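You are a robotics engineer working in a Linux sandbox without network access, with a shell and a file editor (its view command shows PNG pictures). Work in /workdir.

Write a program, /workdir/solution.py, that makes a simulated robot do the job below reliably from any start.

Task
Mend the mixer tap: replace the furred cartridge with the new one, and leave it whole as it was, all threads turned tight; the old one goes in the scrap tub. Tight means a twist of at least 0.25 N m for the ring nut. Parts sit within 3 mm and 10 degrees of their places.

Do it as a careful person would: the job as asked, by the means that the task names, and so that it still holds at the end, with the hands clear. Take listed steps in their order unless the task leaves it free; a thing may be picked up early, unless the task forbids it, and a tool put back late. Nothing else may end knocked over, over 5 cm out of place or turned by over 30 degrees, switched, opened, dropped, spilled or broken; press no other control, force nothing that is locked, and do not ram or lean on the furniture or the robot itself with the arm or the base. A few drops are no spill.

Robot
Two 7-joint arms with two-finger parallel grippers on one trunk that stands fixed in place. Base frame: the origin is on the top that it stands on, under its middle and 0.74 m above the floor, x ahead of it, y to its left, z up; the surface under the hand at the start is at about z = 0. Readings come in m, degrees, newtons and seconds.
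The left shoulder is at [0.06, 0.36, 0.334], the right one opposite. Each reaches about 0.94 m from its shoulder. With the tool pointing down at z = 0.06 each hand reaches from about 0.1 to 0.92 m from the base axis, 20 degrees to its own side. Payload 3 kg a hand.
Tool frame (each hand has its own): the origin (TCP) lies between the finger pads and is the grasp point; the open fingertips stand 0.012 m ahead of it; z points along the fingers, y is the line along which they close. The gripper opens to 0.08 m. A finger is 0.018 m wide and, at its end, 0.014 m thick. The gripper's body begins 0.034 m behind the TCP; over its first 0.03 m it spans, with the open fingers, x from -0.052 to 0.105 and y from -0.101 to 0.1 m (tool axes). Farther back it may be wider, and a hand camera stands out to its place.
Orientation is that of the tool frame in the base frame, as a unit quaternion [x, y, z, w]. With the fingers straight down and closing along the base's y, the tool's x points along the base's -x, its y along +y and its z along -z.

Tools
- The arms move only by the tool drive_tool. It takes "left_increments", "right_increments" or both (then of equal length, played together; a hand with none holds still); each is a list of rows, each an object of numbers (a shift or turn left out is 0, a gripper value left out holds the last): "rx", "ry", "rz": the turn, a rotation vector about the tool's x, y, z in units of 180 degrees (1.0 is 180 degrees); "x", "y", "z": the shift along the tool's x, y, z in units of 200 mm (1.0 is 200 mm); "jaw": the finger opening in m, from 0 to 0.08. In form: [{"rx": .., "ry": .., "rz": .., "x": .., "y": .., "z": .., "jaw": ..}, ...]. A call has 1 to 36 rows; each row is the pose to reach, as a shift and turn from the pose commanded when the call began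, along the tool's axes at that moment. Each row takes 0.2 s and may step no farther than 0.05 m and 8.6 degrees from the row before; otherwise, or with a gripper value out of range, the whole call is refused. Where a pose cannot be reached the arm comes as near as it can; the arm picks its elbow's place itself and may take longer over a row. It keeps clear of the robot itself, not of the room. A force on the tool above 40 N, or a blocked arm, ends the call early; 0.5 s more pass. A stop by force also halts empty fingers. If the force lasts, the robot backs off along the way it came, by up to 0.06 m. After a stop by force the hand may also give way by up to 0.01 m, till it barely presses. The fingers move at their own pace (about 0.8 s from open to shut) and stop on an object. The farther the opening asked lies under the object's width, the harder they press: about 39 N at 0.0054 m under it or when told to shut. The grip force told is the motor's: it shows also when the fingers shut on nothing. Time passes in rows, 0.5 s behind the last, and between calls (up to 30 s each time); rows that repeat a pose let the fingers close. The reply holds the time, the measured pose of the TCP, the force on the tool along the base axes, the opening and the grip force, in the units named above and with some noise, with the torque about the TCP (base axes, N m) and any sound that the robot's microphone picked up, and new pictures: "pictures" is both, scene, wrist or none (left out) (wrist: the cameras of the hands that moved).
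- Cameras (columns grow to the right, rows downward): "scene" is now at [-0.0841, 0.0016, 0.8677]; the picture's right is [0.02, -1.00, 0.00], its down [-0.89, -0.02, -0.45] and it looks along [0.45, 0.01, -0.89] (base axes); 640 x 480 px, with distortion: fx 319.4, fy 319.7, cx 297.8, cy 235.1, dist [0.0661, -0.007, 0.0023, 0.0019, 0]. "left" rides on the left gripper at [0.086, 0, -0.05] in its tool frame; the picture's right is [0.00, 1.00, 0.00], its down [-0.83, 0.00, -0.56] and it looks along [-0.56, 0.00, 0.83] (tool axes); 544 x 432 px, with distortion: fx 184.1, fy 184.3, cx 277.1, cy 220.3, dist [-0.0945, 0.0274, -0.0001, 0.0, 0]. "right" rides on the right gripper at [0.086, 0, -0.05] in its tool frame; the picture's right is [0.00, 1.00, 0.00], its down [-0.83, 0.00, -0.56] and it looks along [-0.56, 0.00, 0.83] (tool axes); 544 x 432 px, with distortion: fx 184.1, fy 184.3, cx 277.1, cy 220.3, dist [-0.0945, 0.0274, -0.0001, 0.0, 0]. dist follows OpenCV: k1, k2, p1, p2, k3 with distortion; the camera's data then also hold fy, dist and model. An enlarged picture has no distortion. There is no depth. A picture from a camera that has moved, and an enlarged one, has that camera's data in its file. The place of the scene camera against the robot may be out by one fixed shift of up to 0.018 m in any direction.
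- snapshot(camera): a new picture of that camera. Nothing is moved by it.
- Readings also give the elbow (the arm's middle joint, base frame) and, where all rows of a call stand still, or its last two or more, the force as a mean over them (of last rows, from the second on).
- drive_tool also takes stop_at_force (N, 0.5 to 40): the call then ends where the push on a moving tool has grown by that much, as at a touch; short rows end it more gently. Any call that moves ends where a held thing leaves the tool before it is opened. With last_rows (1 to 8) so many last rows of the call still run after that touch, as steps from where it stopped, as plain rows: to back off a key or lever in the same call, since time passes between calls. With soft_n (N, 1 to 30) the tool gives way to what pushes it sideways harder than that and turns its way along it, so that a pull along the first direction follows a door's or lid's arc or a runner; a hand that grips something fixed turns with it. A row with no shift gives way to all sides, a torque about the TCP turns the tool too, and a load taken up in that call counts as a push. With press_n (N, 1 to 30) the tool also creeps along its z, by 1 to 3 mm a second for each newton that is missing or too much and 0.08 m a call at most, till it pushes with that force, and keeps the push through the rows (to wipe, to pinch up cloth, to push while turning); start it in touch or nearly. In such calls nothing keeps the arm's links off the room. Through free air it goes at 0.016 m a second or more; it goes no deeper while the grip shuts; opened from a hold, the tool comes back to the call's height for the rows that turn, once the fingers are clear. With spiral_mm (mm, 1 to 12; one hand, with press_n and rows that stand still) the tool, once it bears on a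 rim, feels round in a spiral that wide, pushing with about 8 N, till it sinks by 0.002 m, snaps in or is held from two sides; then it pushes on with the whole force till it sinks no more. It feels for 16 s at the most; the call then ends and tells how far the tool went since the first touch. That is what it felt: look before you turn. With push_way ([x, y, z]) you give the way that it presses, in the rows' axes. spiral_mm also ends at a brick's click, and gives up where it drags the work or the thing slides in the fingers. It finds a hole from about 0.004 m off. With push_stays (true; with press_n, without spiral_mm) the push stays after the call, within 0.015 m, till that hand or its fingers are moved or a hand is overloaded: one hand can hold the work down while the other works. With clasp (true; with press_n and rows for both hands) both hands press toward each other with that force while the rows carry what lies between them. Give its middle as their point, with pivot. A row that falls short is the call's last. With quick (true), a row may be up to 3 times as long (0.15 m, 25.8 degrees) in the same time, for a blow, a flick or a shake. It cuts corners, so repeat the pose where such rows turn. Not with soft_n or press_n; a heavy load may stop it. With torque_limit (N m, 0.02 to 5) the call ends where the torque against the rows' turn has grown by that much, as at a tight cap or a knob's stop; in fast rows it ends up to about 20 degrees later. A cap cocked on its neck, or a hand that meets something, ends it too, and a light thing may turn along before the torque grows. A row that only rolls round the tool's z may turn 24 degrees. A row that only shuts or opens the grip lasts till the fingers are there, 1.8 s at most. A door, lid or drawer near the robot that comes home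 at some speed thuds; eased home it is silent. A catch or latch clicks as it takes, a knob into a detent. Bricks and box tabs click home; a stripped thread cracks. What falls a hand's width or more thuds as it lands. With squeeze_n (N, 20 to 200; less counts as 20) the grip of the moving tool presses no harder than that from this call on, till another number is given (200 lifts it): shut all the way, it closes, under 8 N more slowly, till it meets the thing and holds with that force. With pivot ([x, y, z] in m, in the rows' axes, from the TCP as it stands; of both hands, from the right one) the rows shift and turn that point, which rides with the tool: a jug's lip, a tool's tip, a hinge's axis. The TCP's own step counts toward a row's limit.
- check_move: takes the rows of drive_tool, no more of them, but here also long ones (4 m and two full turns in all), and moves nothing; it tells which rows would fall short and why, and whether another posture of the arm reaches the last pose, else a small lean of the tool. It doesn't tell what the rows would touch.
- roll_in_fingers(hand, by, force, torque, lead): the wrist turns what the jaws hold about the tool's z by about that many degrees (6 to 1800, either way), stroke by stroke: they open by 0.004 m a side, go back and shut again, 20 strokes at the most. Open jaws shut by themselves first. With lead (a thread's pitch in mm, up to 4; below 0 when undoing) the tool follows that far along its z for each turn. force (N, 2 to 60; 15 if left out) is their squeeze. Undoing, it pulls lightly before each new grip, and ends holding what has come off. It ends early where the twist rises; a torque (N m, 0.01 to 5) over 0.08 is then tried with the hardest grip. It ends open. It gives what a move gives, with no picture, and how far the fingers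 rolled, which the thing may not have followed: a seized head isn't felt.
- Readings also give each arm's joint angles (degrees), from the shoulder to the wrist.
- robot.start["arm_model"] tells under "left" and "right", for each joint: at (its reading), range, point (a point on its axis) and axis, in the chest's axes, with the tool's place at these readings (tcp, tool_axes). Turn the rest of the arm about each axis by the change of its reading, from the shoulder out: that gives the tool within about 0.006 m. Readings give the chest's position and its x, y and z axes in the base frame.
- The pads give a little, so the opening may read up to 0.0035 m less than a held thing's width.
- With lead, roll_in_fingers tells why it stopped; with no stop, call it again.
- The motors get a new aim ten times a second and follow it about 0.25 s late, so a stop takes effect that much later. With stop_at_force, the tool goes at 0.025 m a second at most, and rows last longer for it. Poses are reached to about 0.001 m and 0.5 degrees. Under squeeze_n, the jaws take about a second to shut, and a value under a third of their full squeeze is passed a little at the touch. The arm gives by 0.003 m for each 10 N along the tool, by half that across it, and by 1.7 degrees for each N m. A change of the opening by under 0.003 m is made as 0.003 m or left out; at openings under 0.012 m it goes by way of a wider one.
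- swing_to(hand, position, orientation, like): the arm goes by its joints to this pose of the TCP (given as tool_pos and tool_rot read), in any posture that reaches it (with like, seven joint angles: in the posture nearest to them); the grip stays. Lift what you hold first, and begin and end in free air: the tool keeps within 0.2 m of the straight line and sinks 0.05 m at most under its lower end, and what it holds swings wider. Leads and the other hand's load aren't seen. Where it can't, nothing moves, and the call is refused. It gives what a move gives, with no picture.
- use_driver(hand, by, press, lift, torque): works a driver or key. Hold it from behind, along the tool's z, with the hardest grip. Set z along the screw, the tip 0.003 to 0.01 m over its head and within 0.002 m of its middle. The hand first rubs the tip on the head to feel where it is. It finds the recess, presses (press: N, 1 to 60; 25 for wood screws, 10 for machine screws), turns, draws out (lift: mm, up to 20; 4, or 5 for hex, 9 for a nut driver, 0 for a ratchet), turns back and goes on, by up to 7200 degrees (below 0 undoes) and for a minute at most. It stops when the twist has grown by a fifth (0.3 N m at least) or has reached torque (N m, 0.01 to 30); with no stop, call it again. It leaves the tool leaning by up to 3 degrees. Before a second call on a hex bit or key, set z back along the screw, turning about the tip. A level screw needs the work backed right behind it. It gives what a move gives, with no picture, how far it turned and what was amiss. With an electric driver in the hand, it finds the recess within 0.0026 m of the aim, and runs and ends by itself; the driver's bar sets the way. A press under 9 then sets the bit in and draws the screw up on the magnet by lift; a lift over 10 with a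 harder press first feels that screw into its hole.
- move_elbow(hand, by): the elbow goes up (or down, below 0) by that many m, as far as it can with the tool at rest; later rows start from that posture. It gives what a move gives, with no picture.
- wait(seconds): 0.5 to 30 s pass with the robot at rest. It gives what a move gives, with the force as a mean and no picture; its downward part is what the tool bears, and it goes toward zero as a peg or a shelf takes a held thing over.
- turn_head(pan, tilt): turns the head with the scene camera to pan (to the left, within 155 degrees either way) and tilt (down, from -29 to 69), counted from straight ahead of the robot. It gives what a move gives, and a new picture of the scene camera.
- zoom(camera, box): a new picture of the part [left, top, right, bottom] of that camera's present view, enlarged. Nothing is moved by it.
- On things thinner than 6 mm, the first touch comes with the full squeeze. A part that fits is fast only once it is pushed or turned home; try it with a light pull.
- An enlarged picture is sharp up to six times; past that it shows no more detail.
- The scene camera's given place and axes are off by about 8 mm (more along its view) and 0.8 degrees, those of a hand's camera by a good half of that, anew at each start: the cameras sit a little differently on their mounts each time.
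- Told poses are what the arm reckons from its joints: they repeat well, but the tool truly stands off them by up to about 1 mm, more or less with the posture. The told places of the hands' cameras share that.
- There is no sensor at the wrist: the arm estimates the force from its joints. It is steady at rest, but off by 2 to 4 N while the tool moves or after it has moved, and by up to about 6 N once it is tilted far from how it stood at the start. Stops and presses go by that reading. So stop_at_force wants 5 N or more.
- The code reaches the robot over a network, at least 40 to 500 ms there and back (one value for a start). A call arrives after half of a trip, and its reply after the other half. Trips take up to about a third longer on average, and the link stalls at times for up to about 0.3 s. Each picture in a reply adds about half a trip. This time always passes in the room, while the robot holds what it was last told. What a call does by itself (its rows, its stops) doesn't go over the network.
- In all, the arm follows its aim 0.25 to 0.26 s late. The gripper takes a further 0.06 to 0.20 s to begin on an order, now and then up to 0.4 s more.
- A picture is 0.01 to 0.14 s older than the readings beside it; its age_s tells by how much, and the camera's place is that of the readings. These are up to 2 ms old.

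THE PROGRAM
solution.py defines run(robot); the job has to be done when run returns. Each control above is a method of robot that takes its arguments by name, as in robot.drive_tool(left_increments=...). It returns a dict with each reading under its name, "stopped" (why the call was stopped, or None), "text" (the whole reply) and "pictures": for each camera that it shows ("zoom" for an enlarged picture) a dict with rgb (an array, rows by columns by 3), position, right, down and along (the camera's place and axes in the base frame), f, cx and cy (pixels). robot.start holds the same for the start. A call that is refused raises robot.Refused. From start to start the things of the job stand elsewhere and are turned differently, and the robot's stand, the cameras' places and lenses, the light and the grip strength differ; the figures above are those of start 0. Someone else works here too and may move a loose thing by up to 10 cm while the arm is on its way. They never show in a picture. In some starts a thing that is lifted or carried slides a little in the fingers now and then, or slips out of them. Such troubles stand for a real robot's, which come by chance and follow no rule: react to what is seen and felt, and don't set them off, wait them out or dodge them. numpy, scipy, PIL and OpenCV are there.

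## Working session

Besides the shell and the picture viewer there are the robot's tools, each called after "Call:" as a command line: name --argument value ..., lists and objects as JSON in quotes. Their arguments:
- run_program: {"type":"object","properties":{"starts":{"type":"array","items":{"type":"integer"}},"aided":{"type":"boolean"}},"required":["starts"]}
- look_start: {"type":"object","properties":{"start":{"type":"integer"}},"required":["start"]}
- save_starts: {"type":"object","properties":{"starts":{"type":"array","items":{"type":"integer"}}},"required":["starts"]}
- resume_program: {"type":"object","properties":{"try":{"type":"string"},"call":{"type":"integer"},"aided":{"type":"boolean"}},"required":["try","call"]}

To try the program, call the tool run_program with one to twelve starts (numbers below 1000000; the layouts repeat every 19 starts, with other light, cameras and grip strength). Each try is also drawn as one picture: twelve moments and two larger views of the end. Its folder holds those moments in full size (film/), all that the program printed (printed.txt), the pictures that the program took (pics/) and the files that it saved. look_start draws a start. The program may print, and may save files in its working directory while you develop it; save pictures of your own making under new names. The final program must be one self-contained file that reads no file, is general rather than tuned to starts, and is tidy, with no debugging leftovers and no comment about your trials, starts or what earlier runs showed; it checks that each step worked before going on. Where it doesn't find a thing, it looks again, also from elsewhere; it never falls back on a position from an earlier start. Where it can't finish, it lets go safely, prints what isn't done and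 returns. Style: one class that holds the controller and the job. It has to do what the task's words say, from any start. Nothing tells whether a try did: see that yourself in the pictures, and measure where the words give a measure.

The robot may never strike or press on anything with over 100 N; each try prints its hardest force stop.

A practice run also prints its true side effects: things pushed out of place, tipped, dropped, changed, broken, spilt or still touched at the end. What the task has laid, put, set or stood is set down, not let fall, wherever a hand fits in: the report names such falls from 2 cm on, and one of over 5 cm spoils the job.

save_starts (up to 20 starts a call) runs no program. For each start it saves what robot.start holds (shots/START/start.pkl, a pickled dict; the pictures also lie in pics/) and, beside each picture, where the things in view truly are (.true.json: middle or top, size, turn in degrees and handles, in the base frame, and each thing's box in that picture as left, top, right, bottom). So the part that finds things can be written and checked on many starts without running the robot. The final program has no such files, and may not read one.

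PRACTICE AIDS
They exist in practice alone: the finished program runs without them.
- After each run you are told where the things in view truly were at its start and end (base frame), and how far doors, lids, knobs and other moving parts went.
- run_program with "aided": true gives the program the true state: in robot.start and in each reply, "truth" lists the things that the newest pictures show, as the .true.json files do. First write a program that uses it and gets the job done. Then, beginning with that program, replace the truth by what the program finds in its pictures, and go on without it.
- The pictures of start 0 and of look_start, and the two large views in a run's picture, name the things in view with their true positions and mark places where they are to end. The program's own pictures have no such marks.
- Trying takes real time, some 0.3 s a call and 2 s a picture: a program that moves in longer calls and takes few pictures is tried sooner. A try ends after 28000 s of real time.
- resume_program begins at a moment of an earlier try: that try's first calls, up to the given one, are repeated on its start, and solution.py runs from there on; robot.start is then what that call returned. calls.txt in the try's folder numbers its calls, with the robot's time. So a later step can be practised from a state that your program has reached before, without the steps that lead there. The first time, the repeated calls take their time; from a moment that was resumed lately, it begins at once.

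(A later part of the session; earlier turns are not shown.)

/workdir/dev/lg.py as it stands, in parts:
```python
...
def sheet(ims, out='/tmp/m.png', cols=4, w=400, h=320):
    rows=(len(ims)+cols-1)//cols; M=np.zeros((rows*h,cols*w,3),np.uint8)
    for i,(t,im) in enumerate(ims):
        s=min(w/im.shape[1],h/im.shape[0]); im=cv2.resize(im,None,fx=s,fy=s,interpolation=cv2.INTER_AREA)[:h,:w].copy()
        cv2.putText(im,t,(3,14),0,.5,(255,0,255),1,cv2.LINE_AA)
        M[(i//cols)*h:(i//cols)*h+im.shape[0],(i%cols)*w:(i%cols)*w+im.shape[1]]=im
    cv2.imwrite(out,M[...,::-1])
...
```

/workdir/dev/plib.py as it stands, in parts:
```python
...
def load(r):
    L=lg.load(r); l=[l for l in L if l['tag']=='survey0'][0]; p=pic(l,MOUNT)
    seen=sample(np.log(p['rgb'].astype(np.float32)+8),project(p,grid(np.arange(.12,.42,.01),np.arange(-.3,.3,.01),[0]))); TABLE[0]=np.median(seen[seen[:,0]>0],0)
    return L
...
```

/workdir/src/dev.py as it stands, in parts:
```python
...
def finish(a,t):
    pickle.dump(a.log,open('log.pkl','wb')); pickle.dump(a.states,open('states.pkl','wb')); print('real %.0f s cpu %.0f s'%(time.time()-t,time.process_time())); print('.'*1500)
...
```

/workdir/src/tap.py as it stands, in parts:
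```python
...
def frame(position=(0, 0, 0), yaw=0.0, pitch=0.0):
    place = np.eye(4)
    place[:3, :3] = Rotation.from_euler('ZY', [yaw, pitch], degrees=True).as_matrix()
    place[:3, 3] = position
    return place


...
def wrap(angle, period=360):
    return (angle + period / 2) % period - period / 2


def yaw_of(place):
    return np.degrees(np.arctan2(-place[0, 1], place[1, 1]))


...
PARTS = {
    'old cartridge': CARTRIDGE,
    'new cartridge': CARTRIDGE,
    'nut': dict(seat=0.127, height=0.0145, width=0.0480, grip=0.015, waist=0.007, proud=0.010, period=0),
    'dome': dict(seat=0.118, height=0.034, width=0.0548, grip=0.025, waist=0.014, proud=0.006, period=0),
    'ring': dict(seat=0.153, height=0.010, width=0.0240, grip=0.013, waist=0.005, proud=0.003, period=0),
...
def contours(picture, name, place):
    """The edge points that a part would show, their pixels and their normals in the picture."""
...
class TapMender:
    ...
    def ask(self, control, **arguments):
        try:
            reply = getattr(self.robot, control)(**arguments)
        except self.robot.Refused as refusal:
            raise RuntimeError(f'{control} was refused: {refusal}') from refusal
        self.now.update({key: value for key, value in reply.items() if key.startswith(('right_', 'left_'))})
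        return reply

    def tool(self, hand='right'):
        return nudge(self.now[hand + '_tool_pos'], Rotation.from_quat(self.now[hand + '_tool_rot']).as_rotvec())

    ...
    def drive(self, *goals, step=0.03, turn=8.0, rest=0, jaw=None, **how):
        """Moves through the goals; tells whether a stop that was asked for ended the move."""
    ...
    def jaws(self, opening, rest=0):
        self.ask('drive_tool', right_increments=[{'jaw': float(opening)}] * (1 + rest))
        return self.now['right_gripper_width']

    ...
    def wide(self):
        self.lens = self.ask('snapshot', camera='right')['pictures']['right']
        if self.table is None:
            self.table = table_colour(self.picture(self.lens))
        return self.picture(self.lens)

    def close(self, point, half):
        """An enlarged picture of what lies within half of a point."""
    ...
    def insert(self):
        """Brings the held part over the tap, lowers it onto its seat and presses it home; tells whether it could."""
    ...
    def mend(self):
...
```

```bash
cd /workdir; ls runs/028_start9 runs/028_start9/film; sed -n 395,470p runs/028_start9/calls.txt | cut -c1-260; sed -n '1,/Trying again/p' runs/028_start10/printed.txt | cut -c1-200
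```

```text
runs/028_start9:
calls.txt
film
film.png
log.pkl
pics
printed.txt
solution.py
states.pkl

runs/028_start9/film:
00_0s.png
01_64s.png
02_150s.png
03_304s.png
04_583s.png
05_803s.png
06_1220s.png
07_1670s.png
08_2164s.png
09_2529s.png
10_2959s.png
11_3454s.png
395 782.5 s drive_tool
396 784.9 s drive_tool
397 791.8 s drive_tool
398 793.3 s drive_tool
399 797.7 s drive_tool
400 799.4 s drive_tool
401 802.8 s drive_tool
402 804.4 s wait
403 805.7 s drive_tool
404 807.2 s wait
405 808.5 s drive_tool
406 810.0 s wait
407 811.3 s drive_tool
408 813.0 s wait
409 814.2 s drive_tool
410 815.7 s wait
411 816.9 s drive_tool
412 818.5 s wait
413 819.8 s drive_tool
414 821.3 s wait
415 822.5 s drive_tool
416 824.0 s wait
417 825.4 s drive_tool
418 827.0 s wait
419 828.2 s drive_tool
420 829.8 s wait
421 831.1 s drive_tool
422 832.7 s wait
423 833.9 s drive_tool
424 835.5 s wait
425 836.7 s drive_tool
426 838.3 s wait
427 840.4 s drive_tool
428 841.9 s wait
429 843.2 s drive_tool
430 844.8 s wait
431 847.2 s drive_tool
432 848.9 s wait
433 850.0 s drive_tool
434 853.0 s drive_tool
435 855.2 s drive_tool
436 856.5 s drive_tool
437 858.0 s wait
438 859.4 s drive_tool
439 861.0 s wait
440 862.2 s drive_tool
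441 863.8 s wait
442 865.0 s drive_tool
443 866.6 s wait
444 868.0 s drive_tool
445 869.5 s wait
446 870.8 s drive_tool
447 872.4 s wait
448 873.7 s drive_tool
449 875.2 s wait
450 876.5 s drive_tool
451 878.1 s wait
452 879.4 s drive_tool
453 880.9 s wait
454 882.2 s drive_tool
455 883.7 s wait
456 885.0 s drive_tool
457 886.6 s wait
458 887.9 s drive_tool
459 889.5 s wait
460 890.7 s drive_tool
461 892.3 s wait
462 893.6 s drive_tool
463 895.2 s wait
464 896.5 s drive_tool
465 898.1 s wait
466 899.8 s drive_tool
467 901.4 s wait
468 902.7 s drive_tool
469 904.7 s drive_tool
470 907.0 s drive_tool
   0.0 #0 STEP survey
   6.2 #3 STEP calibrate
  36.9 #35   tap [0.3545 0.1    0.    ] yaw 0.16 mount [-2.9  1.5 -5.5] [ 0.19  0.03 -0.23] leaflet [0.5655 0.229 ] 11 tub [0.1665 0.103 ] True
  36.9 #35 STEP take_stock
  40.6 #41   sift new cartridge [[0.195, 0.11], [0.495, 0.02]] -> []
  47.2 #46   sift new cartridge [[0.27, -0.14], [0.42, 0.09]] -> [(np.float64(0.69), [0.261, -0.145, 0.0], 0)]
  60.3 #58 STEP take_off handle
  60.3 #59   grasp handle (np.int64(0), np.int64(0), 0.0698) [ 0.3545  0.1     0.231   0.1647 -0.    ]
  66.0 #62   look handle q 0.68 at [0.3545 0.1    0.1563] yaw 0.9 tilt 0.0 | err [ 0.  -0.5  0.3] yaw 1 tilt 0
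  73.0 #67   hold handle q 0.70 seen-grasp [ 0.4  0.1 -0. ] pitch 0.1  err [0.  0.1 0. ] yaw 0 tilt 0
  74.8 #68       drive_tool heard: pop z 0.1879 F [1.0, 1.6, -1.6] w 0.0456
  81.3 #74   hold handle q 0.74 seen-grasp [ 0.3  0.1 -0. ] pitch 0.2  err [ 0.8  0.4 -0.2] yaw 0 tilt 0
  86.5 #76       drive_tool stopped in row 9 : force z 0.02 F [-0.3, 0.4, 0.5] w 0.046
  86.5 #76   descend True over 0.3 side [0.3 0.4] [ 0.46   -0.065   0.0197  0.2292 -0.    ]
  89.8 #79   look handle q 0.78 at [ 0.46   -0.0643  0.    ] yaw 1.0 tilt 0.0 | err [0.5 0.1 0. ] yaw 1 tilt 0
  89.8 #79 STEP take_off adapter
  89.8 #80   grasp adapter (np.int64(0), np.int64(0), 0.0386) [ 0.3545  0.1     0.219   0.1647 -0.    ]
  94.5 #83   look adapter q 0.74 at [0.3545 0.1    0.1629] yaw 0.0 tilt 0.0 | err [-0.5  0.  -0.1] yaw 0 tilt 0
 101.4 #89   hold adapter q 0.71 seen-grasp [-0.2  0.2 -0.3] pitch 0.7  err [-0.5  0.2 -1. ] yaw 0 tilt 0
 109.0 #96   hold adapter q 0.68 seen-grasp [ 0.1  0.2 -0.5] pitch 0.6  err [-0.2  0.3 -0.6] yaw 0 tilt 0
 114.1 #98       drive_tool stopped in row 9 : force z 0.0153 F [1.2, 0.8, 1.2] w 0.0148
 114.1 #98   descend True over -0.4 side [1. 0.] [ 0.25   -0.02    0.0157 60.2292 -0.    ]
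 117.2 #101   look adapter q 0.70 at [ 0.2491 -0.02    0.    ] yaw 60.9 tilt 0.3 | err [-0.9  0.1 -0. ] yaw 1 tilt 0
 117.2 #101 STEP take_off ring
 117.2 #102   grasp ring (np.int64(0), np.int64(0), 0.048) [ 0.3545  0.1     0.206   0.1647 -0.    ]
 121.7 #105   look ring q 0.64 at [0.3545 0.1    0.1519] yaw 0.2 tilt 0.0 | err [ 0.5  0.  -1.1] yaw 0 tilt 0
 129.6 #112   hold ring q 0.62 seen-grasp [ 0.7  0.1 -0.1] pitch 0.1  err [ 0.5  0.3 -0. ] yaw 1 tilt 0
 137.9 #119   hold ring q 0.75 seen-grasp [ 0.5  0.1 -0. ] pitch 0.1  err [ 0.  -0.3  0.1] yaw 1 tilt 0
 143.2 #121       drive_tool stopped in row 9 : force z 0.0132 F [1.0, 0.9, -0.2] w 0.0242
 143.2 #121   descend True over 0.1 side [0.1 0.1] [ 0.235   0.265   0.0131  0.3438 -0.2292]
 146.3 #124   look ring q 0.92 at [0.234  0.2649 0.    ] yaw 0.2 tilt 0.0 | err [ 0.  -0.1 -0. ] yaw 1 tilt 0
 146.3 #124 STEP take_off dome
 146.3 #125   grasp dome (np.int64(0), np.int64(0), 0.07880000000000001) [ 0.3545  0.1     0.192   0.1647 -0.    ]
 151.0 #128   look dome q 0.63 at [0.3545 0.1    0.1179] yaw 0.2 tilt 0.0 | err [-0.5  0.  -0.1] yaw 0 tilt 0
 159.9 #135   hold dome q 0.66 seen-grasp [ 0.3  0.2 -0.2] pitch 0.2  err [-0.5  0.1 -0. ] yaw 0 tilt 0
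 161.6 #136       drive_tool heard: pop z 0.1549 F [-0.1, 1.3, -0.6] w 0.055
 168.4 #142   hold dome q 0.74 seen-grasp [ 0.1  0.2 -0.2] pitch 0.1  err [-0.4  0.4 -0. ] yaw 0 tilt 0
 174.0 #144       drive_tool stopped in row 9 : force z 0.0247 F [-0.1, 0.2, 0.3] w 0.055
 174.0 #144   descend True over 0.0 side [-0.1  1.4] [ 0.31    0.31    0.0247  0.3435 -0.2288]
 177.2 #147   look dome q 0.70 at [0.31   0.3106 0.    ] yaw 0.2 tilt 0.2 | err [-0.9  0.5 -0. ] yaw 0 tilt 0
 177.2 #147 STEP take_off nut
 177.2 #148   grasp nut (np.int64(0), np.int64(0), 0.07200000000000001) [ 0.3545  0.1     0.182   0.1647 -0.    ]
 181.8 #151   look nut q 0.75 at [0.3545 0.1    0.1268] yaw 0.2 tilt 0.0 | err [-0.5  0.   0. ] yaw 0 tilt 0
 304.1 #211   hold nut q 0.73 seen-grasp [-0.   0.2  0.2] pitch 0.2  err [-0.2 -0.3 -0.1] yaw 37 tilt 0
 315.6 #219   hold nut q 0.86 seen-grasp [0.2 0.2 0.1] pitch 0.3  err [-0.5 -0.3  0.1] yaw 37 tilt 0
 320.6 #221       drive_tool stopped in row 9 : force z 0.0155 F [-0.3, 2.0, 1.2] w 0.048
 320.6 #221   descend True over 0.5 side [0.6 0.1] [ 0.415  -0.155   0.015   0.1647 -0.    ]
 323.6 #224   look nut q 0.91 at [ 0.4156 -0.1548 -0.    ] yaw 0.5 tilt 0.0 | err [-0.4  0.2  0.3] yaw 37 tilt 0
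 323.6 #224 STEP scrap old cartridge
 323.6 #225   grasp old cartridge (np.int64(0), np.int64(0), 0.0478) [ 0.3545  0.1     0.214   0.1647 -0.    ]
 328.9 #228   look old cartridge q 0.59 at [0.3545 0.1    0.0954] yaw -0.7 tilt 0.0 | err [ 0.2  0.1 -0.1] yaw -1 tilt 0
 334.7 #232   hold old cartridge q 0.51 seen-grasp [0.1 0.2 0.1] pitch 0.2  err [ 0.2 -0.  -0.5] yaw 0 tilt 0
 346.6 #241   hold old cartridge q 0.67 seen-grasp [-1.2  0.2  0. ] pitch 1.0  err [-0.2  0.3  0.3] yaw 0 tilt 0
 352.2 #244       drive_tool stopped in row 9 : force z 0.0618 F [0.4, 0.4, 0.3] w 0.0238
 352.2 #244   descend True over -0.0 side [-0.1  0.2] [  0.1541   0.1095   0.0618 136.525   -0.    ]
 355.7 #248   look old cartridge q 0.70 at [0.1536 0.11   0.004 ] yaw 136.2 tilt 0.0 | err [-0.5  0.1 -0.5] yaw 0 tilt 0
 355.7 #248 STEP put_on new cartridge
 359.7 #252   inspect new cartridge [ 0.2611 -0.1448  0.    ] q 0.82 at [ 0.2616 -0.1445  0.    ] yaw -85.9 tilt 0.0 | err [-0.5 -0.2 -0.5] yaw 0 tilt 0
 359.7 #253   grasp new cartridge (np.int64(60), np.int64(0), 0.0478) [  0.2616  -0.1445   0.119  -25.8782  -0.    ]
 369.1 #258   look new cartridge q 0.76 at [ 0.2616 -0.1444  0.0006] yaw -86.5 tilt 0.0 | err [-0.4 -0.1  0.1] yaw -1 tilt 0
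 378.1 #265   hold new cartridge q 0.68 seen-grasp [-0.7  0.1  0.8] pitch 0.4  err [-0.2 -0.6  0.1] yaw -1 tilt 0
 388.3 #274   hold new cartridge q 0.69 seen-grasp [-0.3  0.1  0.8] pitch 0.0  err [-0.3 -0.1  1.3] yaw -1 tilt 0
 398.2 #279   descend True over 0.7 side [ 0.3 -0.2] [ 0.3548  0.1006  0.1533 60.2064 -0.361 ]
 400.7 #280   pressed to -0.9 [-2.6, -4.6, 28.6]
 408.0 #286   look new cartridge q 0.54 at [0.3545 0.1    0.0952] yaw -0.7 tilt 0.0 | err [-0.8  0.1 -0.3] yaw -1 tilt 0
 408.0 #286   SEATED new cartridge dz -0.2 {'name': 'new cartridge', 'centre': [0.354, 0.1, 0.135], 'size': [0.035, 0.037, 0.079], 'yaw': -90.0, 'tilt': 0, 'foot_top_z': [0.095, 0.174]}
 408.0 #286 STEP put_on nut
 413.2 #290   inspect nut [ 0.4156 -0.1548  0.    ] q 0.54 at [ 0.4159 -0.1545 -0.    ] yaw 0.5 tilt 0.0 | err [-0.1  0.5  0.3] yaw 37 tilt 0
 413.2 #291   grasp nut (np.int64(75), np.int64(0), 0.07200000000000001) [ 0.4159 -0.1545  0.055  75.4584 -0.    ]
 417.8 #294   look nut q 0.95 at [ 0.4158 -0.1546 -0.0002] yaw 0.5 tilt 0.0 | err [-0.2  0.4  0.1] yaw 37 tilt 0
 429.5 #304   hold nut q 0.89 seen-grasp [ 0.7  0.1 -0.6] pitch 0.7  err [-0.2  0.4  0.1] yaw 37 tilt 0
 437.6 #311   hold nut q 0.89 seen-grasp [ 0.7  0.1 -0.6] pitch 0.7  err [ 0.1  0.7 -0.6] yaw 37 tilt 0
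 446.7 #315       drive_tool stopped in row 25 : force z 0.1466 F [1.1, 1.1, 1.0] w 0.048
 446.7 #315   descend True over 4.3 side [0.2 0. ] [ 0.3547  0.1005  0.1423 74.7517  0.2938]
 550.9 #349       drive_tool stopped in row 23 : the torque grew by the amount asked; the commanded pose is now the measured one z 0.1412 F [1.2, 1.2, 0.2] w 0.0484
 583.5 #380   tighten by 28 twist -0.37
 591.8 #384       drive_tool stopped in row 2 : the torque grew by the amount asked; the commanded pose is now the measured one z 0.1415 F [-0.4, -0.1, 2.3] w 0.0476
 623.1 #415   tighten by 28 twist 0.08
 628.4 #419       drive_tool stopped in row 2 : the torque grew by the amount asked; the commanded pose is now the measured one z 0.1416 F [0.9, 1.1, 0.8] w 0.0476
 659.5 #450   tighten by 28 twist 0.04
 664.8 #454       drive_tool stopped in row 3 : the torque grew by the amount asked; the commanded pose is now the measured one z 0.1418 F [0.8, 1.6, 1.5] w 0.0476
 695.9 #485   tighten by 28 twist 0.02
 700.9 #489       drive_tool stopped in row 3 : the torque grew by the amount asked; the commanded pose is now the measured one z 0.1417 F [0.7, -0.5, 1.9] w 0.0476
 732.6 #520   tighten by 28 twist -0.19
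 738.2 #524       drive_tool stopped in row 3 : the torque grew by the amount asked; the commanded pose is now the measured one z 0.1416 F [1.7, 4.5, 0.1] w 0.0476
 769.4 #555   tighten by 28 twist -0.20
 774.8 #559       drive_tool stopped in row 2 : the torque grew by the amount asked; the commanded pose is now the measured one z 0.1419 F [1.3, 2.4, 0.4] w 0.048
 805.9 #590   tighten by 28 twist -0.14
 811.1 #594       drive_tool stopped in row 2 : the torque grew by the amount asked; the commanded pose is now the measured one z 0.1416 F [1.3, -0.1, 2.1] w 0.0484
 842.8 #625   tighten by 28 twist -0.06
 847.5 #629       drive_tool stopped in row 2 : the torque grew by the amount asked; the commanded pose is now the measured one z 0.1411 F [0.5, 3.3, 0.1] w 0.0484
 878.7 #660   tighten by 28 twist -0.10
Trying again: the nut does not turn tight.
```

```bash
cd /workdir; grep -n "def screw" -A48 src/aid1.py; grep -n "def unscrew" -A30 src/aid1.py; grep -n "Mz\|twist\|torque" runs/02[45]*/printed.txt | head -60 | cut -c1-220
```

```text
141:    def screw(self):
142-        T=self.where['tap'][:2,3]; high=bearing(T)+115; z=self.at[2]; turned=0; self.held=None
143-        P=lambda yaw,z: np.r_[T,z,yaw,0]
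144-        for i in range(14):
145-            if i: self.jaws(.062); self.drive(P(high,z)); self.raise_elbow(); self.jaws(0)
146-            by=135 if i else 60
147-            z=max(z-.0015*by/360,.1415); y=self.at[3]
148-            r=self.drive(P(y-by,z-.001),turn=6,torque_limit=.3); turned+=y-self.at[3]
149-            if r['stopped']: break
150-        y=self.at[3]
151-        for _ in range(3):
152-            self.drive(P(self.at[3]-20,self.at[2]),turn=1,torque_limit=.3); self.ask('wait',seconds=.5); m=self.now['right_moment'][2]
153-            if m<-.6: break
154-        self.jaws(.07,1); print('   nut on after',round(turned),round(y-self.at[3]),'twist',m,self.now['right_moment'][2],'z',self.at[2])
155-    def lift(self, name):
156-        self.drive(raised(self.at,.012),step=.003)
157-        top=max([PARTS[n]['seat']+PARTS[n]['height'] for n in self.on_tap]+[.135])
158-        foot=(tool_frame(self.at)@self.grasp)[2,3]
159-        self.drive(raised(self.at,top+.015-foot),step=.01)
160-        self.in_hand('lifted')
161-    def after_slip(self):
162-        name=self.held; self.held=None
163-        print('   !!!! SLIP',name,'at',self.at, self.now['right_gripper_width'])
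164-        self.ask('wait',seconds=2)
165-        self.wide('slip '+name); self.wide('slip-scene '+name,'scene')
166-        if name not in self.seen:
167-            self.travel(self.pose_of(tool_frame([.45,-.4,.4,0,0]))); self.wide('slip-scene2 '+name,'scene')
168-        print('   truth',self.truth[name], name in self.seen)
169-        self.where[name]=self.true(name)
170-        if self.truth[name]['tilt']>5 or self.where[name][2,3]>.01: raise RuntimeError('fallen '+name)
171-    def strip(self, name):
172-        try:
173-            def fits(g):
174-                for yaw in (0,30,60,90,-30,120):
175-                    pose=self.carry_pose(frame(self.where['tub'][:3,3]+[0,0,.004],yaw),g)
176-                    if np.hypot(*(apply(tool_frame(pose),(0,0,-.21))[:2]-SHOULDER))>.27 and self.gap([pose],.05)>.006 and self.route(raised(pose,.06),[pose]):
177-                        self.bin=frame(self.where['tub'][:3,3]+[0,0,.004],yaw); return True
178-            self.pick(name, fits if name=='old' else None)
179-            if name=='nut': self.unscrew()
180-            self.lift(name)
181-            if name=='old':
182-                self.travel(raised(self.carry_pose(self.bin),.08)); self.wide('tub'); W=self.true('tub')
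183-                if np.linalg.norm(W[:2,3]-self.where['tub'][:2,3])>.003: print('   !! tub moved',W[:3,3]); self.where['tub']=W; self.bin[:2,3]=W[:2,3]
184-                self.put(self.bin)
185-            else: self.put(self.free_spot(name,self.grasp))
186-        except Slip:
187-            self.after_slip()
188-    def seat(self,name): return self.where['tap']@frame((0,0,PARTS[name]['seat']))
189-    def fit(self, name):
126:    def unscrew(self):
127-        T=self.where['tap'][:2,3]; low=bearing(T)-20; z=self.at[2]; turned=0
128-        P=lambda yaw,z: np.r_[T,z,yaw,0]
129-        for i in range(14):
130-            if i or abs(self.at[3]-low)>30:
131-                self.held=None; self.jaws(.062); self.drive(P(low,z),turn=8); self.raise_elbow(); self.jaws(0); self.held='nut'
132-            z+=.0015*135/360; turned+=135
133-            self.drive(P(self.at[3]+135,z))
134-            if turned>900:
135-                if not self.drive(P(self.at[3],z+.006),step=.002,stop_at_force=8)['stopped']: break
136-                self.drive(P(self.at[3],z))
137-        else: raise RuntimeError('nut not off')
138-        print('   nut off after',turned)
139-        self.grasp=np.linalg.inv(tool_frame(self.at))@frame(np.r_[T,self.at[2]-.015],self.at[3])
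140-        self.in_hand('unscrewed')
141-    def screw(self):
142-        T=self.where['tap'][:2,3]; high=bearing(T)+115; z=self.at[2]; turned=0; self.held=None
143-        P=lambda yaw,z: np.r_[T,z,yaw,0]
144-        for i in range(14):
145-            if i: self.jaws(.062); self.drive(P(high,z)); self.raise_elbow(); self.jaws(0)
146-            by=135 if i else 60
147-            z=max(z-.0015*by/360,.1415); y=self.at[3]
148-            r=self.drive(P(y-by,z-.001),turn=6,torque_limit=.3); turned+=y-self.at[3]
149-            if r['stopped']: break
150-        y=self.at[3]
151-        for _ in range(3):
152-            self.drive(P(self.at[3]-20,self.at[2]),turn=1,torque_limit=.3); self.ask('wait',seconds=.5); m=self.now['right_moment'][2]
153-            if m<-.6: break
154-        self.jaws(.07,1); print('   nut on after',round(turned),round(y-self.at[3]),'twist',m,self.now['right_moment'][2],'z',self.at[2])
155-    def lift(self, name):
156-        self.drive(raised(self.at,.012),step=.003)
runs/024_start3/printed.txt:15:      549.8 drive_tool ['stopped in row 23 (right hand): the torque grew by the amount asked; the commanded pose is now the measured one'] z 0.1452 F [-2.9, 0.6, 1.5] w 0.0475
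runs/024_start3/printed.txt:16:      551.2 drive_tool ['stopped in row 3 (right hand): the torque grew by the amount asked; the commanded pose is now the measured one'] z 0.1452 F [-1.6, 1.0, 0.1] w 0.0475
runs/024_start3/printed.txt:17:      554.0 drive_tool ['stopped in row 3 (right hand): the torque grew by the amount asked; the commanded pose is now the measured one'] z 0.1451 F [-1.8, 1.4, 0.2] w 0.0475
runs/024_start3/printed.txt:18:      556.7 drive_tool ['stopped in row 3 (right hand): the torque grew by the amount asked; the commanded pose is now the measured one'] z 0.145 F [-2.1, 1.0, 0.3] w 0.0475
runs/024_start3/printed.txt:19:   nut on after 1133 1 twist -0.1 0.06 z 0.145
runs/024_start5/printed.txt:16:      486.5 drive_tool ['stopped in row 14 (right hand): the torque grew by the amount asked; the commanded pose is now the measured one'] z 0.1425 F [-1.5, -1.1, 1.3] w 0.0483
runs/024_start5/printed.txt:17:      487.7 drive_tool ['stopped in row 3 (right hand): the torque grew by the amount asked; the commanded pose is now the measured one'] z 0.1425 F [-0.5, -2.5, 1.0] w 0.0483
runs/024_start5/printed.txt:18:      489.9 drive_tool ['stopped in row 3 (right hand): the torque grew by the amount asked; the commanded pose is now the measured one'] z 0.1425 F [-0.1, -2.2, -0.1] w 0.0483
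runs/024_start5/printed.txt:19:      492.1 drive_tool ['stopped in row 3 (right hand): the torque grew by the amount asked; the commanded pose is now the measured one'] z 0.1424 F [0.1, -1.7, 0.9] w 0.0483
runs/024_start5/printed.txt:20:   nut on after 1076 2 twist -0.1 -0.06 z 0.1424
runs/024_start6/printed.txt:15:      410.1 drive_tool ['stopped in row 18 (right hand): the torque grew by the amount asked; the commanded pose is now the measured one'] z 0.1822 F [-0.4, 0.1, 1.2] w 0.008
runs/024_start6/printed.txt:16:   nut on after 286 60 twist 0.04 0.15 z 0.1822
```

```bash
cd /workdir; cat > dev/mk.py <<'EOF'
"""mk.py [overlay.py] [run step_index]  -> solution.py = tap + dev + (state) + overlay"""
import sys,pickle,base64,zlib
src=open('src/tap.py').read()+open('src/dev.py').read()
args=sys.argv[1:]
ov=[a for a in args if a.endswith('.py')]; args=[a for a in args if not a.endswith('.py')]
if args:
    S=pickle.load(open('runs/%s/states.pkl'%args[0],'rb'))
    if len(args)==1:
        for i,s in enumerate(S): print(i,s['call'],s['step'])
        sys.exit()
    s=S[int(args[1])]; print('resume at call',s['call'],s['step'])
    src+='\nimport base64,zlib\nSAVED=pickle.loads(zlib.decompress(base64.b64decode(%r)))\nSAVED_STEP=%r\nSAVED_CALL=%d\n'%(base64.b64encode(zlib.compress(s['state'])).decode(),s['step'],s['call'])
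    src+='''
def restored(robot,cls=None,exact=True):
    a=(cls or Dev)(robot)
    for k,v in SAVED.items():
        if exact or k not in ('at','aim'): setattr(a,k,v)
    a.calls=SAVED_CALL; a.wide(); return a
def run(robot):
    a=restored(robot); t=time.time(); go=[False]; P=a.persist
    def persist(step,*args):
        go[0]|=(step.__name__,*args)==SAVED_STEP
        if go[0]: P(step,*args)
    a.persist=persist
    try: a.mend()
    except Exception: print(traceback.format_exc())
    finally: finish(a,t)
'''
for o in ov: src+='\n'+open(o).read()
open('solution.py','w').write(src)
EOF
python dev/mk.py 028_start9
cat > src/x4.py <<'EOF'
def run(robot):
    a=restored(robot,exact=False); t=time.time()
    def show(tag,pic=True):
        r=a.ask('wait',seconds=.5); m=r['right_moment']; f=r['right_wrist_force']
        if pic: a.close(np.array([.355,.1,.135]),.06)
        n=a.truth.get('nut',{})
        print(tag,'cmd %.1f meas %.1f'%(a.at[3],a.at[3]+wrap(yaw_of(a.tool())-a.at[3])),'M',m,'F',f,'w',a.now['right_gripper_width'],a.now['right_grasp_force'],'nut',n.get('yaw'),n.get('centre'),'j7',a.now['right_joint angles'][6])
    try:
        show('start')
        for i in range(14):
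            a.drive(a.at-[0,0,0,3,0]); show('a%d'%i,i%2)
        for i in range(16):
            a.drive(a.at-[0,0,0,1.5,0]); show('b%d'%i,i%2)
        a.jaws(.062,1); show('open')
    except Exception: print(traceback.format_exc())
    finally: finish(a,t)
EOF
python dev/mk.py src/x4.py 028_start9 10
```

```text
0 0 ('survey',)
1 3 ('calibrate',)
2 35 ('take_stock',)
3 56 ('take_off', 'handle')
4 79 ('take_off', 'adapter')
5 101 ('take_off', 'ring')
6 121 ('take_off', 'dome')
7 141 ('take_off', 'nut')
8 215 ('scrap', 'old cartridge')
9 241 ('put_on', 'new cartridge')
10 305 ('put_on', 'nut')
resume at call 305 ('put_on', 'nut')
```

Call:
resume_program --try "028_start9" --call 400 --aided true

```text
start 9: the program ran to its end; ended at 906 s after 81 calls; force stops 0; side effects: none; picture: runs/029_start9/film.png
truly, at the start (base frame, m): new cartridge middle [0.266, 0.037, 0.04], turned 164.0 degrees; dome cover middle [0.355, 0.1, 0.135], turned -90.0 degrees; mixer handle middle [0.318, 0.1, 0.174], turned -90.0 degrees; scrap tub top [0.369, -0.256, 0.004], turned -64.0 degrees; leaflet middle [0.556, 0.093, 0.133], turned -78.0 degrees
truly, at the end (base frame, m): new cartridge middle [0.354, 0.1, 0.135], turned -91.0 degrees; hot stop ring middle [0.281, 0.296, 0.005], turned -90.0 degrees; stem adapter middle [0.221, 0.251, 0.008], turned -90.0 degrees; ring nut middle [0.355, 0.1, 0.134], turned -136.0 degrees; dome cover middle [0.161, 0.191, 0.017], turned -90.0 degrees; mixer handle middle [0.318, -0.095, 0.018], turned -90.0 degrees; furred cartridge middle [0.369, -0.252, 0.044], turned -70.0 degrees; scrap tub top [0.369, -0.256, 0.004], turned -64.0 degrees; leaflet middle [0.556, 0.093, 0.133], turned -78.0 degrees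; scrap tub middle [0.369, -0.256, 0.02], turned -64.0 degrees
0.355, 0.1, 0.134] j7 -59.0
b9 cmd 115.5 meas 116.2 M [-0.19, 0.38, 0.67] F [1.9, 0.8, 2.0] w 0.048 39.9 nut -134.0 [0.355, 0.1, 0.134] j7 -57.6
b10 cmd 114.0 meas 114.7 M [0.16, -0.39, 0.42] F [2.5, 3.0, -0.5] w 0.0481 39.8 nut -135.0 [0.355, 0.1, 0.134] j7 -56.0
b11 cmd 112.5 meas 113.2 M [-0.07, 0.37, 0.63] F [1.9, -0.4, 0.6] w 0.0481 40.4 nut -135.0 [0.355, 0.1, 0.134] j7 -54.5
b12 cmd 111.0 meas 111.6 M [0.14, -0.32, 0.39] F [1.9, 3.6, 0.5] w 0.0483 40.5 nut -135.0 [0.355, 0.1, 0.134] j7 -53.3
b13 cmd 109.5 meas 110.0 M [0.18, -0.46, 0.44] F [0.2, -0.4, 1.2] w 0.0483 39.9 nut -135.0 [0.355, 0.1, 0.134] j7 -51.7
b14 cmd 108.0 meas 108.6 M [0.04, 0.28, 0.62] F [0.0, 0.0, 2.1] w 0.0483 39.7 nut -135.0 [0.355, 0.1, 0.134] j7 -50.4
b15 cmd 106.5 meas 106.9 M [0.21, 0.47, 0.46] F [1.9, -2.6, 2.2] w 0.0483 39.8 nut -136.0 [0.355, 0.1, 0.134] j7 -48.4
open cmd 106.5 meas 106.7 M [0.27, 0.16, 0.08] F [0.9, -2.1, 2.3] w 0.0622 0.0 nut -136.0 [0.355, 0.1, 0.134] j7 -48.7
real 143 s cpu 1 s
..........................................................................................................................................................................................................................................................................................................................................................................................................................................................................................................................................................................................................................................................................................................................................................................................................................................................................................................................................................................................................................................................................................................................................................................................................................................................................................................................................................................................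..................................................................................................................................................................
```

```bash
cd /workdir; cut -c1-200 runs/029_start9/printed.txt
```

```text
start cmd 172.5 meas 172.5 M [0.11, -0.22, -0.05] F [0.9, 1.1, 0.9] w 0.0479 39.5 nut -80.0 [0.355, 0.1, 0.134] j7 -110.6
a0 cmd 169.5 meas 169.4 M [0.26, -0.16, 0.13] F [1.6, 0.4, 1.6] w 0.0479 39.6 nut -83.0 [0.355, 0.1, 0.134] j7 -108.6
a1 cmd 166.5 meas 166.4 M [0.02, 0.02, 0.12] F [0.5, -1.9, 1.3] w 0.0479 39.0 nut -86.0 [0.355, 0.1, 0.134] j7 -105.6
a2 cmd 163.5 meas 163.3 M [-0.17, 0.05, 0.13] F [0.6, 0.1, 1.2] w 0.0477 39.4 nut -89.0 [0.355, 0.1, 0.134] j7 -102.8
a3 cmd 160.5 meas 160.5 M [0.24, 0.13, 0.17] F [1.8, -1.7, 2.0] w 0.0477 39.2 nut -92.0 [0.355, 0.1, 0.134] j7 -100.0
a4 cmd 157.5 meas 157.7 M [-0.08, 0.1, 0.14] F [1.8, 0.2, 1.5] w 0.0477 39.5 nut -95.0 [0.355, 0.1, 0.134] j7 -97.3
a5 cmd 154.5 meas 154.6 M [-0.16, -0.01, 0.15] F [1.2, 0.0, 1.2] w 0.0477 39.5 nut -99.0 [0.355, 0.1, 0.134] j7 -94.3
a6 cmd 151.5 meas 151.6 M [0.28, -0.19, 0.12] F [1.7, -0.9, 0.5] w 0.0477 39.1 nut -102.0 [0.355, 0.1, 0.134] j7 -91.5
a7 cmd 148.5 meas 148.8 M [0.38, 0.0, 0.16] F [3.4, 0.2, 1.3] w 0.0475 38.9 nut -105.0 [0.355, 0.1, 0.134] j7 -88.8
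a8 cmd 145.5 meas 145.7 M [0.32, -0.26, 0.25] F [0.9, -0.7, 0.9] w 0.0475 39.2 nut -108.0 [0.355, 0.1, 0.134] j7 -85.8
a9 cmd 142.5 meas 142.7 M [0.12, -0.11, 0.12] F [2.2, 1.1, 1.2] w 0.0475 39.3 nut -111.0 [0.355, 0.1, 0.134] j7 -83.0
a10 cmd 139.5 meas 139.8 M [0.07, 0.03, 0.26] F [0.6, -1.2, 2.1] w 0.0475 39.3 nut -114.0 [0.355, 0.1, 0.134] j7 -80.1
a11 cmd 136.5 meas 136.6 M [0.04, 0.12, 0.1] F [1.6, 0.1, -2.2] w 0.0475 39.4 nut -117.0 [0.355, 0.1, 0.134] j7 -77.1
a12 cmd 133.5 meas 133.7 M [0.02, -0.02, 0.08] F [0.8, -0.5, -2.6] w 0.0475 38.8 nut -121.0 [0.355, 0.1, 0.134] j7 -74.3
a13 cmd 130.5 meas 130.9 M [0.25, -0.34, 0.16] F [0.7, -1.7, 0.3] w 0.0475 39.0 nut -124.0 [0.355, 0.1, 0.134] j7 -71.7
b0 cmd 129.0 meas 129.4 M [0.25, -0.5, 0.23] F [0.7, -0.7, -0.7] w 0.0475 39.3 nut -125.0 [0.355, 0.1, 0.134] j7 -70.4
b1 cmd 127.5 meas 128.0 M [0.27, -0.5, 0.23] F [0.4, -0.5, 0.3] w 0.0474 38.1 nut -127.0 [0.355, 0.1, 0.134] j7 -69.0
b2 cmd 126.0 meas 126.4 M [-0.24, 0.45, 0.5] F [0.5, -0.7, 0.9] w 0.0474 38.6 nut -129.0 [0.355, 0.1, 0.134] j7 -67.5
b3 cmd 124.5 meas 125.1 M [0.46, -0.68, 0.27] F [0.1, -2.1, 0.8] w 0.0474 38.7 nut -130.0 [0.355, 0.1, 0.134] j7 -66.2
b4 cmd 123.0 meas 123.5 M [0.27, -0.51, 0.23] F [1.1, -0.7, 1.3] w 0.0474 37.7 nut -131.0 [0.355, 0.1, 0.134] j7 -64.8
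b5 cmd 121.5 meas 122.3 M [-0.08, 0.43, 0.63] F [1.9, -0.6, 2.3] w 0.0475 38.6 nut -132.0 [0.355, 0.1, 0.134] j7 -63.5
b6 cmd 120.0 meas 121.0 M [0.14, -0.32, 0.53] F [1.0, 0.8, 1.5] w 0.0475 39.0 nut -133.0 [0.355, 0.1, 0.134] j7 -62.3
b7 cmd 118.5 meas 119.2 M [0.17, -0.34, 0.54] F [1.3, 0.4, 1.1] w 0.0477 40.3 nut -133.0 [0.355, 0.1, 0.134] j7 -60.4
b8 cmd 117.0 meas 117.7 M [0.13, -0.42, 0.58] F [1.0, 0.2, 0.5] w 0.0479 40.2 nut -134.0 [0.355, 0.1, 0.134] j7 -59.0
b9 cmd 115.5 meas 116.2 M [-0.19, 0.38, 0.67] F [1.9, 0.8, 2.0] w 0.048 39.9 nut -134.0 [0.355, 0.1, 0.134] j7 -57.6
b10 cmd 114.0 meas 114.7 M [0.16, -0.39, 0.42] F [2.5, 3.0, -0.5] w 0.0481 39.8 nut -135.0 [0.355, 0.1, 0.134] j7 -56.0
b11 cmd 112.5 meas 113.2 M [-0.07, 0.37, 0.63] F [1.9, -0.4, 0.6] w 0.0481 40.4 nut -135.0 [0.355, 0.1, 0.134] j7 -54.5
b12 cmd 111.0 meas 111.6 M [0.14, -0.32, 0.39] F [1.9, 3.6, 0.5] w 0.0483 40.5 nut -135.0 [0.355, 0.1, 0.134] j7 -53.3
b13 cmd 109.5 meas 110.0 M [0.18, -0.46, 0.44] F [0.2, -0.4, 1.2] w 0.0483 39.9 nut -135.0 [0.355, 0.1, 0.134] j7 -51.7
b14 cmd 108.0 meas 108.6 M [0.04, 0.28, 0.62] F [0.0, 0.0, 2.1] w 0.0483 39.7 nut -135.0 [0.355, 0.1, 0.134] j7 -50.4
b15 cmd 106.5 meas 106.9 M [0.21, 0.47, 0.46] F [1.9, -2.6, 2.2] w 0.0483 39.8 nut -136.0 [0.355, 0.1, 0.134] j7 -48.4
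open cmd 106.5 meas 106.7 M [0.27, 0.16, 0.08] F [0.9, -2.1, 2.3] w 0.0622 0.0 nut -136.0 [0.355, 0.1, 0.134] j7 -48.7
real 143 s cpu 1 s
........................................................................................................................................................................................................
```

```bash
cd /workdir; cat dev/lg.py; cat dev/plib.py | head -60; grep -rhoi "grasp_force[^,]*" runs/0*/printed.txt | sort | uniq -c | sort -rn | head
```

```text
import pickle, sys, cv2, numpy as np
def load(run):
    import glob
    L=pickle.load(open(glob.glob(f'/workdir/runs/{run}*/log.pkl')[0],'rb'))
    return L
def rgb(l): return cv2.imdecode(np.frombuffer(l['pic']['png'],np.uint8),1)
def sheet(ims, out='/tmp/m.png', cols=4, w=400, h=320):
    rows=(len(ims)+cols-1)//cols; M=np.zeros((rows*h,cols*w,3),np.uint8)
    for i,(t,im) in enumerate(ims):
        s=min(w/im.shape[1],h/im.shape[0]); im=cv2.resize(im,None,fx=s,fy=s,interpolation=cv2.INTER_AREA)[:h,:w].copy()
        cv2.putText(im,t,(3,14),0,.5,(255,0,255),1,cv2.LINE_AA)
        M[(i//cols)*h:(i//cols)*h+im.shape[0],(i%cols)*w:(i%cols)*w+im.shape[1]]=im
    cv2.imwrite(out,M[...,::-1])
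if __name__=='__main__':
    L=load(sys.argv[1]); keys=sys.argv[2].split(',')
    ims=[(f"{i} {l['tag']}",rgb(l)) for i,l in enumerate(L) if any(k in l['tag'] for k in keys)]
    sheet(ims[:20],cols=int(sys.argv[3]) if len(sys.argv)>3 else 4)
import sys, pickle, glob
sys.path.insert(0,'/workdir/dev')
exec(open('/workdir/src/v1.py').read()); exec(open('/workdir/src/see1.py').read()); exec(open('/workdir/src/see2.py').read())
import lg, cal
np.set_printoptions(precision=4, suppress=True, linewidth=200)
OFF = {'handle':(-.0365,0,.018),'new':(-.0013,0,.0395),'old':(-.0013,0,.0395)}
def true(l,name):
    t=l['truth'][name]
    return frame(t['centre'], t['yaw']+90)@frame(-np.array(OFF.get(name,(0,0,PARTS[name]['height']/2))))
MOUNT=frame((.0862,0,-.05)); s=.5625; c=np.sqrt(1-s*s); MOUNT[:3,:3]=np.array([[0,1,0],[-c,0,-s],[-s,0,c]]).T
TABLE=[np.zeros(3)]
def pic(l,mount): return dict(as_picture(dict(l['pic'],rgb=lg.rgb(l)), l['tool']@mount),table=TABLE[0],tool=l['tool'])
def load(r):
    L=lg.load(r); l=[l for l in L if l['tag']=='survey0'][0]; p=pic(l,MOUNT)
    seen=sample(np.log(p['rgb'].astype(np.float32)+8),project(p,grid(np.arange(.12,.42,.01),np.arange(-.3,.3,.01),[0]))); TABLE[0]=np.median(seen[seen[:,0]>0],0)
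    return L
def calibrate(L):
    C=[l for l in L if l['tag']=='calib']; T=true(C[0],'dome')[:3,3].round(3)
    uv=[]
    for l in C:
        cam=l['tool']@MOUNT; p=dict(l['pic'],rgb=lg.rgb(l),position=cam[:3,3],right=cam[:3,0],down=cam[:3,1],along=cam[:3,2]); uv.append(cal.dots(p,T))
    def mount(v):
        m=frame(v[3:6]); m[:3,:3]=Rotation.from_rotvec(v[:3]).as_matrix(); return MOUNT@m
    P=[as_picture(dict(l['pic'],rgb=None)) for l in C]
    def res(v):
        D=np.c_[v[6:].reshape(2,2),[.187,.187]]
        return np.concatenate([((project(dict(p,camera=l['tool']@mount(v)),D)-u)/p['f']*130).ravel() for p,l,u in zip(P,C,uv)])
    r=least_squares(res,np.r_[np.zeros(6),T[:2],T[:2]],loss='soft_l1',f_scale=.3)
    return mount(r.x), r.x[6:].reshape(2,2), T, r.fun.std(), len(C)
RUNS=['021_start0','021_start1','021_start2','022_start1','022_start2','022_start3','024_start3','024_start4','024_start5','024_start6','024_start7','024_start8']
def mounts():
    try: return pickle.load(open('/workdir/dev/mounts.pkl','rb'))
    except FileNotFoundError: pass
    M={r:calibrate(lg.load(r)) for r in RUNS}
    pickle.dump(M,open('/workdir/dev/mounts.pkl','wb')); return M
def draw(p,name,place,col=(0,255,0),im=None):
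    im=p['rgb'].copy() if im is None else im
    for u in contours(p,name,place)[1]: cv2.circle(im,tuple(int(x) for x in (u*16).round()),16,col,-1,cv2.LINE_AA,4)
    return im
I6=np.eye(6)
      2 grasp_force 0.0
      1 grasp_force: 0.0\nright_joint angles: [18.6
      1 grasp_force: 0.0\nleft_joint angles: [-8.4
```

```bash
cd /workdir; cat > dev/q.py <<'EOF'
import sys,pickle,glob
sys.path.insert(0,'/workdir/dev')
exec(open('/workdir/src/tap.py').read())
from lg import sheet
np.set_printoptions(precision=4, suppress=True, linewidth=200)
OFF = {'handle':(-.0365,0,.018),'new cartridge':(-.0013,0,.0395),'old cartridge':(-.0013,0,.0395)}
def load(run): return pickle.load(open(glob.glob(f'/workdir/runs/{run}*/log.pkl')[0],'rb'))
def pic(l): return dict({k:l[k] for k in ('camera','focal','middle','dist','table','tool')},rgb=cv2.imdecode(np.frombuffer(l['png'],np.uint8),1))
def true(l,name):
    t=l['truth'][name]
    return frame(t['centre'], t['yaw']+90)@frame(-np.array(OFF.get(name,(0,0,PARTS[name]['height']/2))))
def draw(p,name,place,col=(0,255,0),im=None):
    im=p['rgb'].copy() if im is None else im
    for u in contours(p,name,place)[1]: cv2.circle(im,tuple(int(x) for x in (u*16).round()),16,col,-1,cv2.LINE_AA,4)
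    return im
if __name__=='__main__':
    L=load(sys.argv[1]); a,b=int(sys.argv[2]),int(sys.argv[3]); ims=[]
    for l in L:
        if a<=l['call']<=b:
            p=pic(l); im=p['rgb'].copy()
            if len(sys.argv)>4:
                for n,P in l['where'].items():
                    if n in PARTS and n in sys.argv[4]: draw(p,n,P,im=im)
                if l['held'] and l['grasp'] is not None: draw(p,l['held'],l['tool']@l['grasp'],(255,255,0),im)
            ims.append(('#%d %s'%(l['call'],l['tag']),im))
    n=len(ims); print(n,'pictures'); 
    if n<=4: sheet(ims,cols=2,w=640,h=510)
    elif n<=9: sheet(ims,cols=3,w=500,h=400)
    else: sheet(ims[:20])
EOF
python dev/q.py 028_start9 300 314 "nut,new cartridge"
```

```text
3 pictures
```

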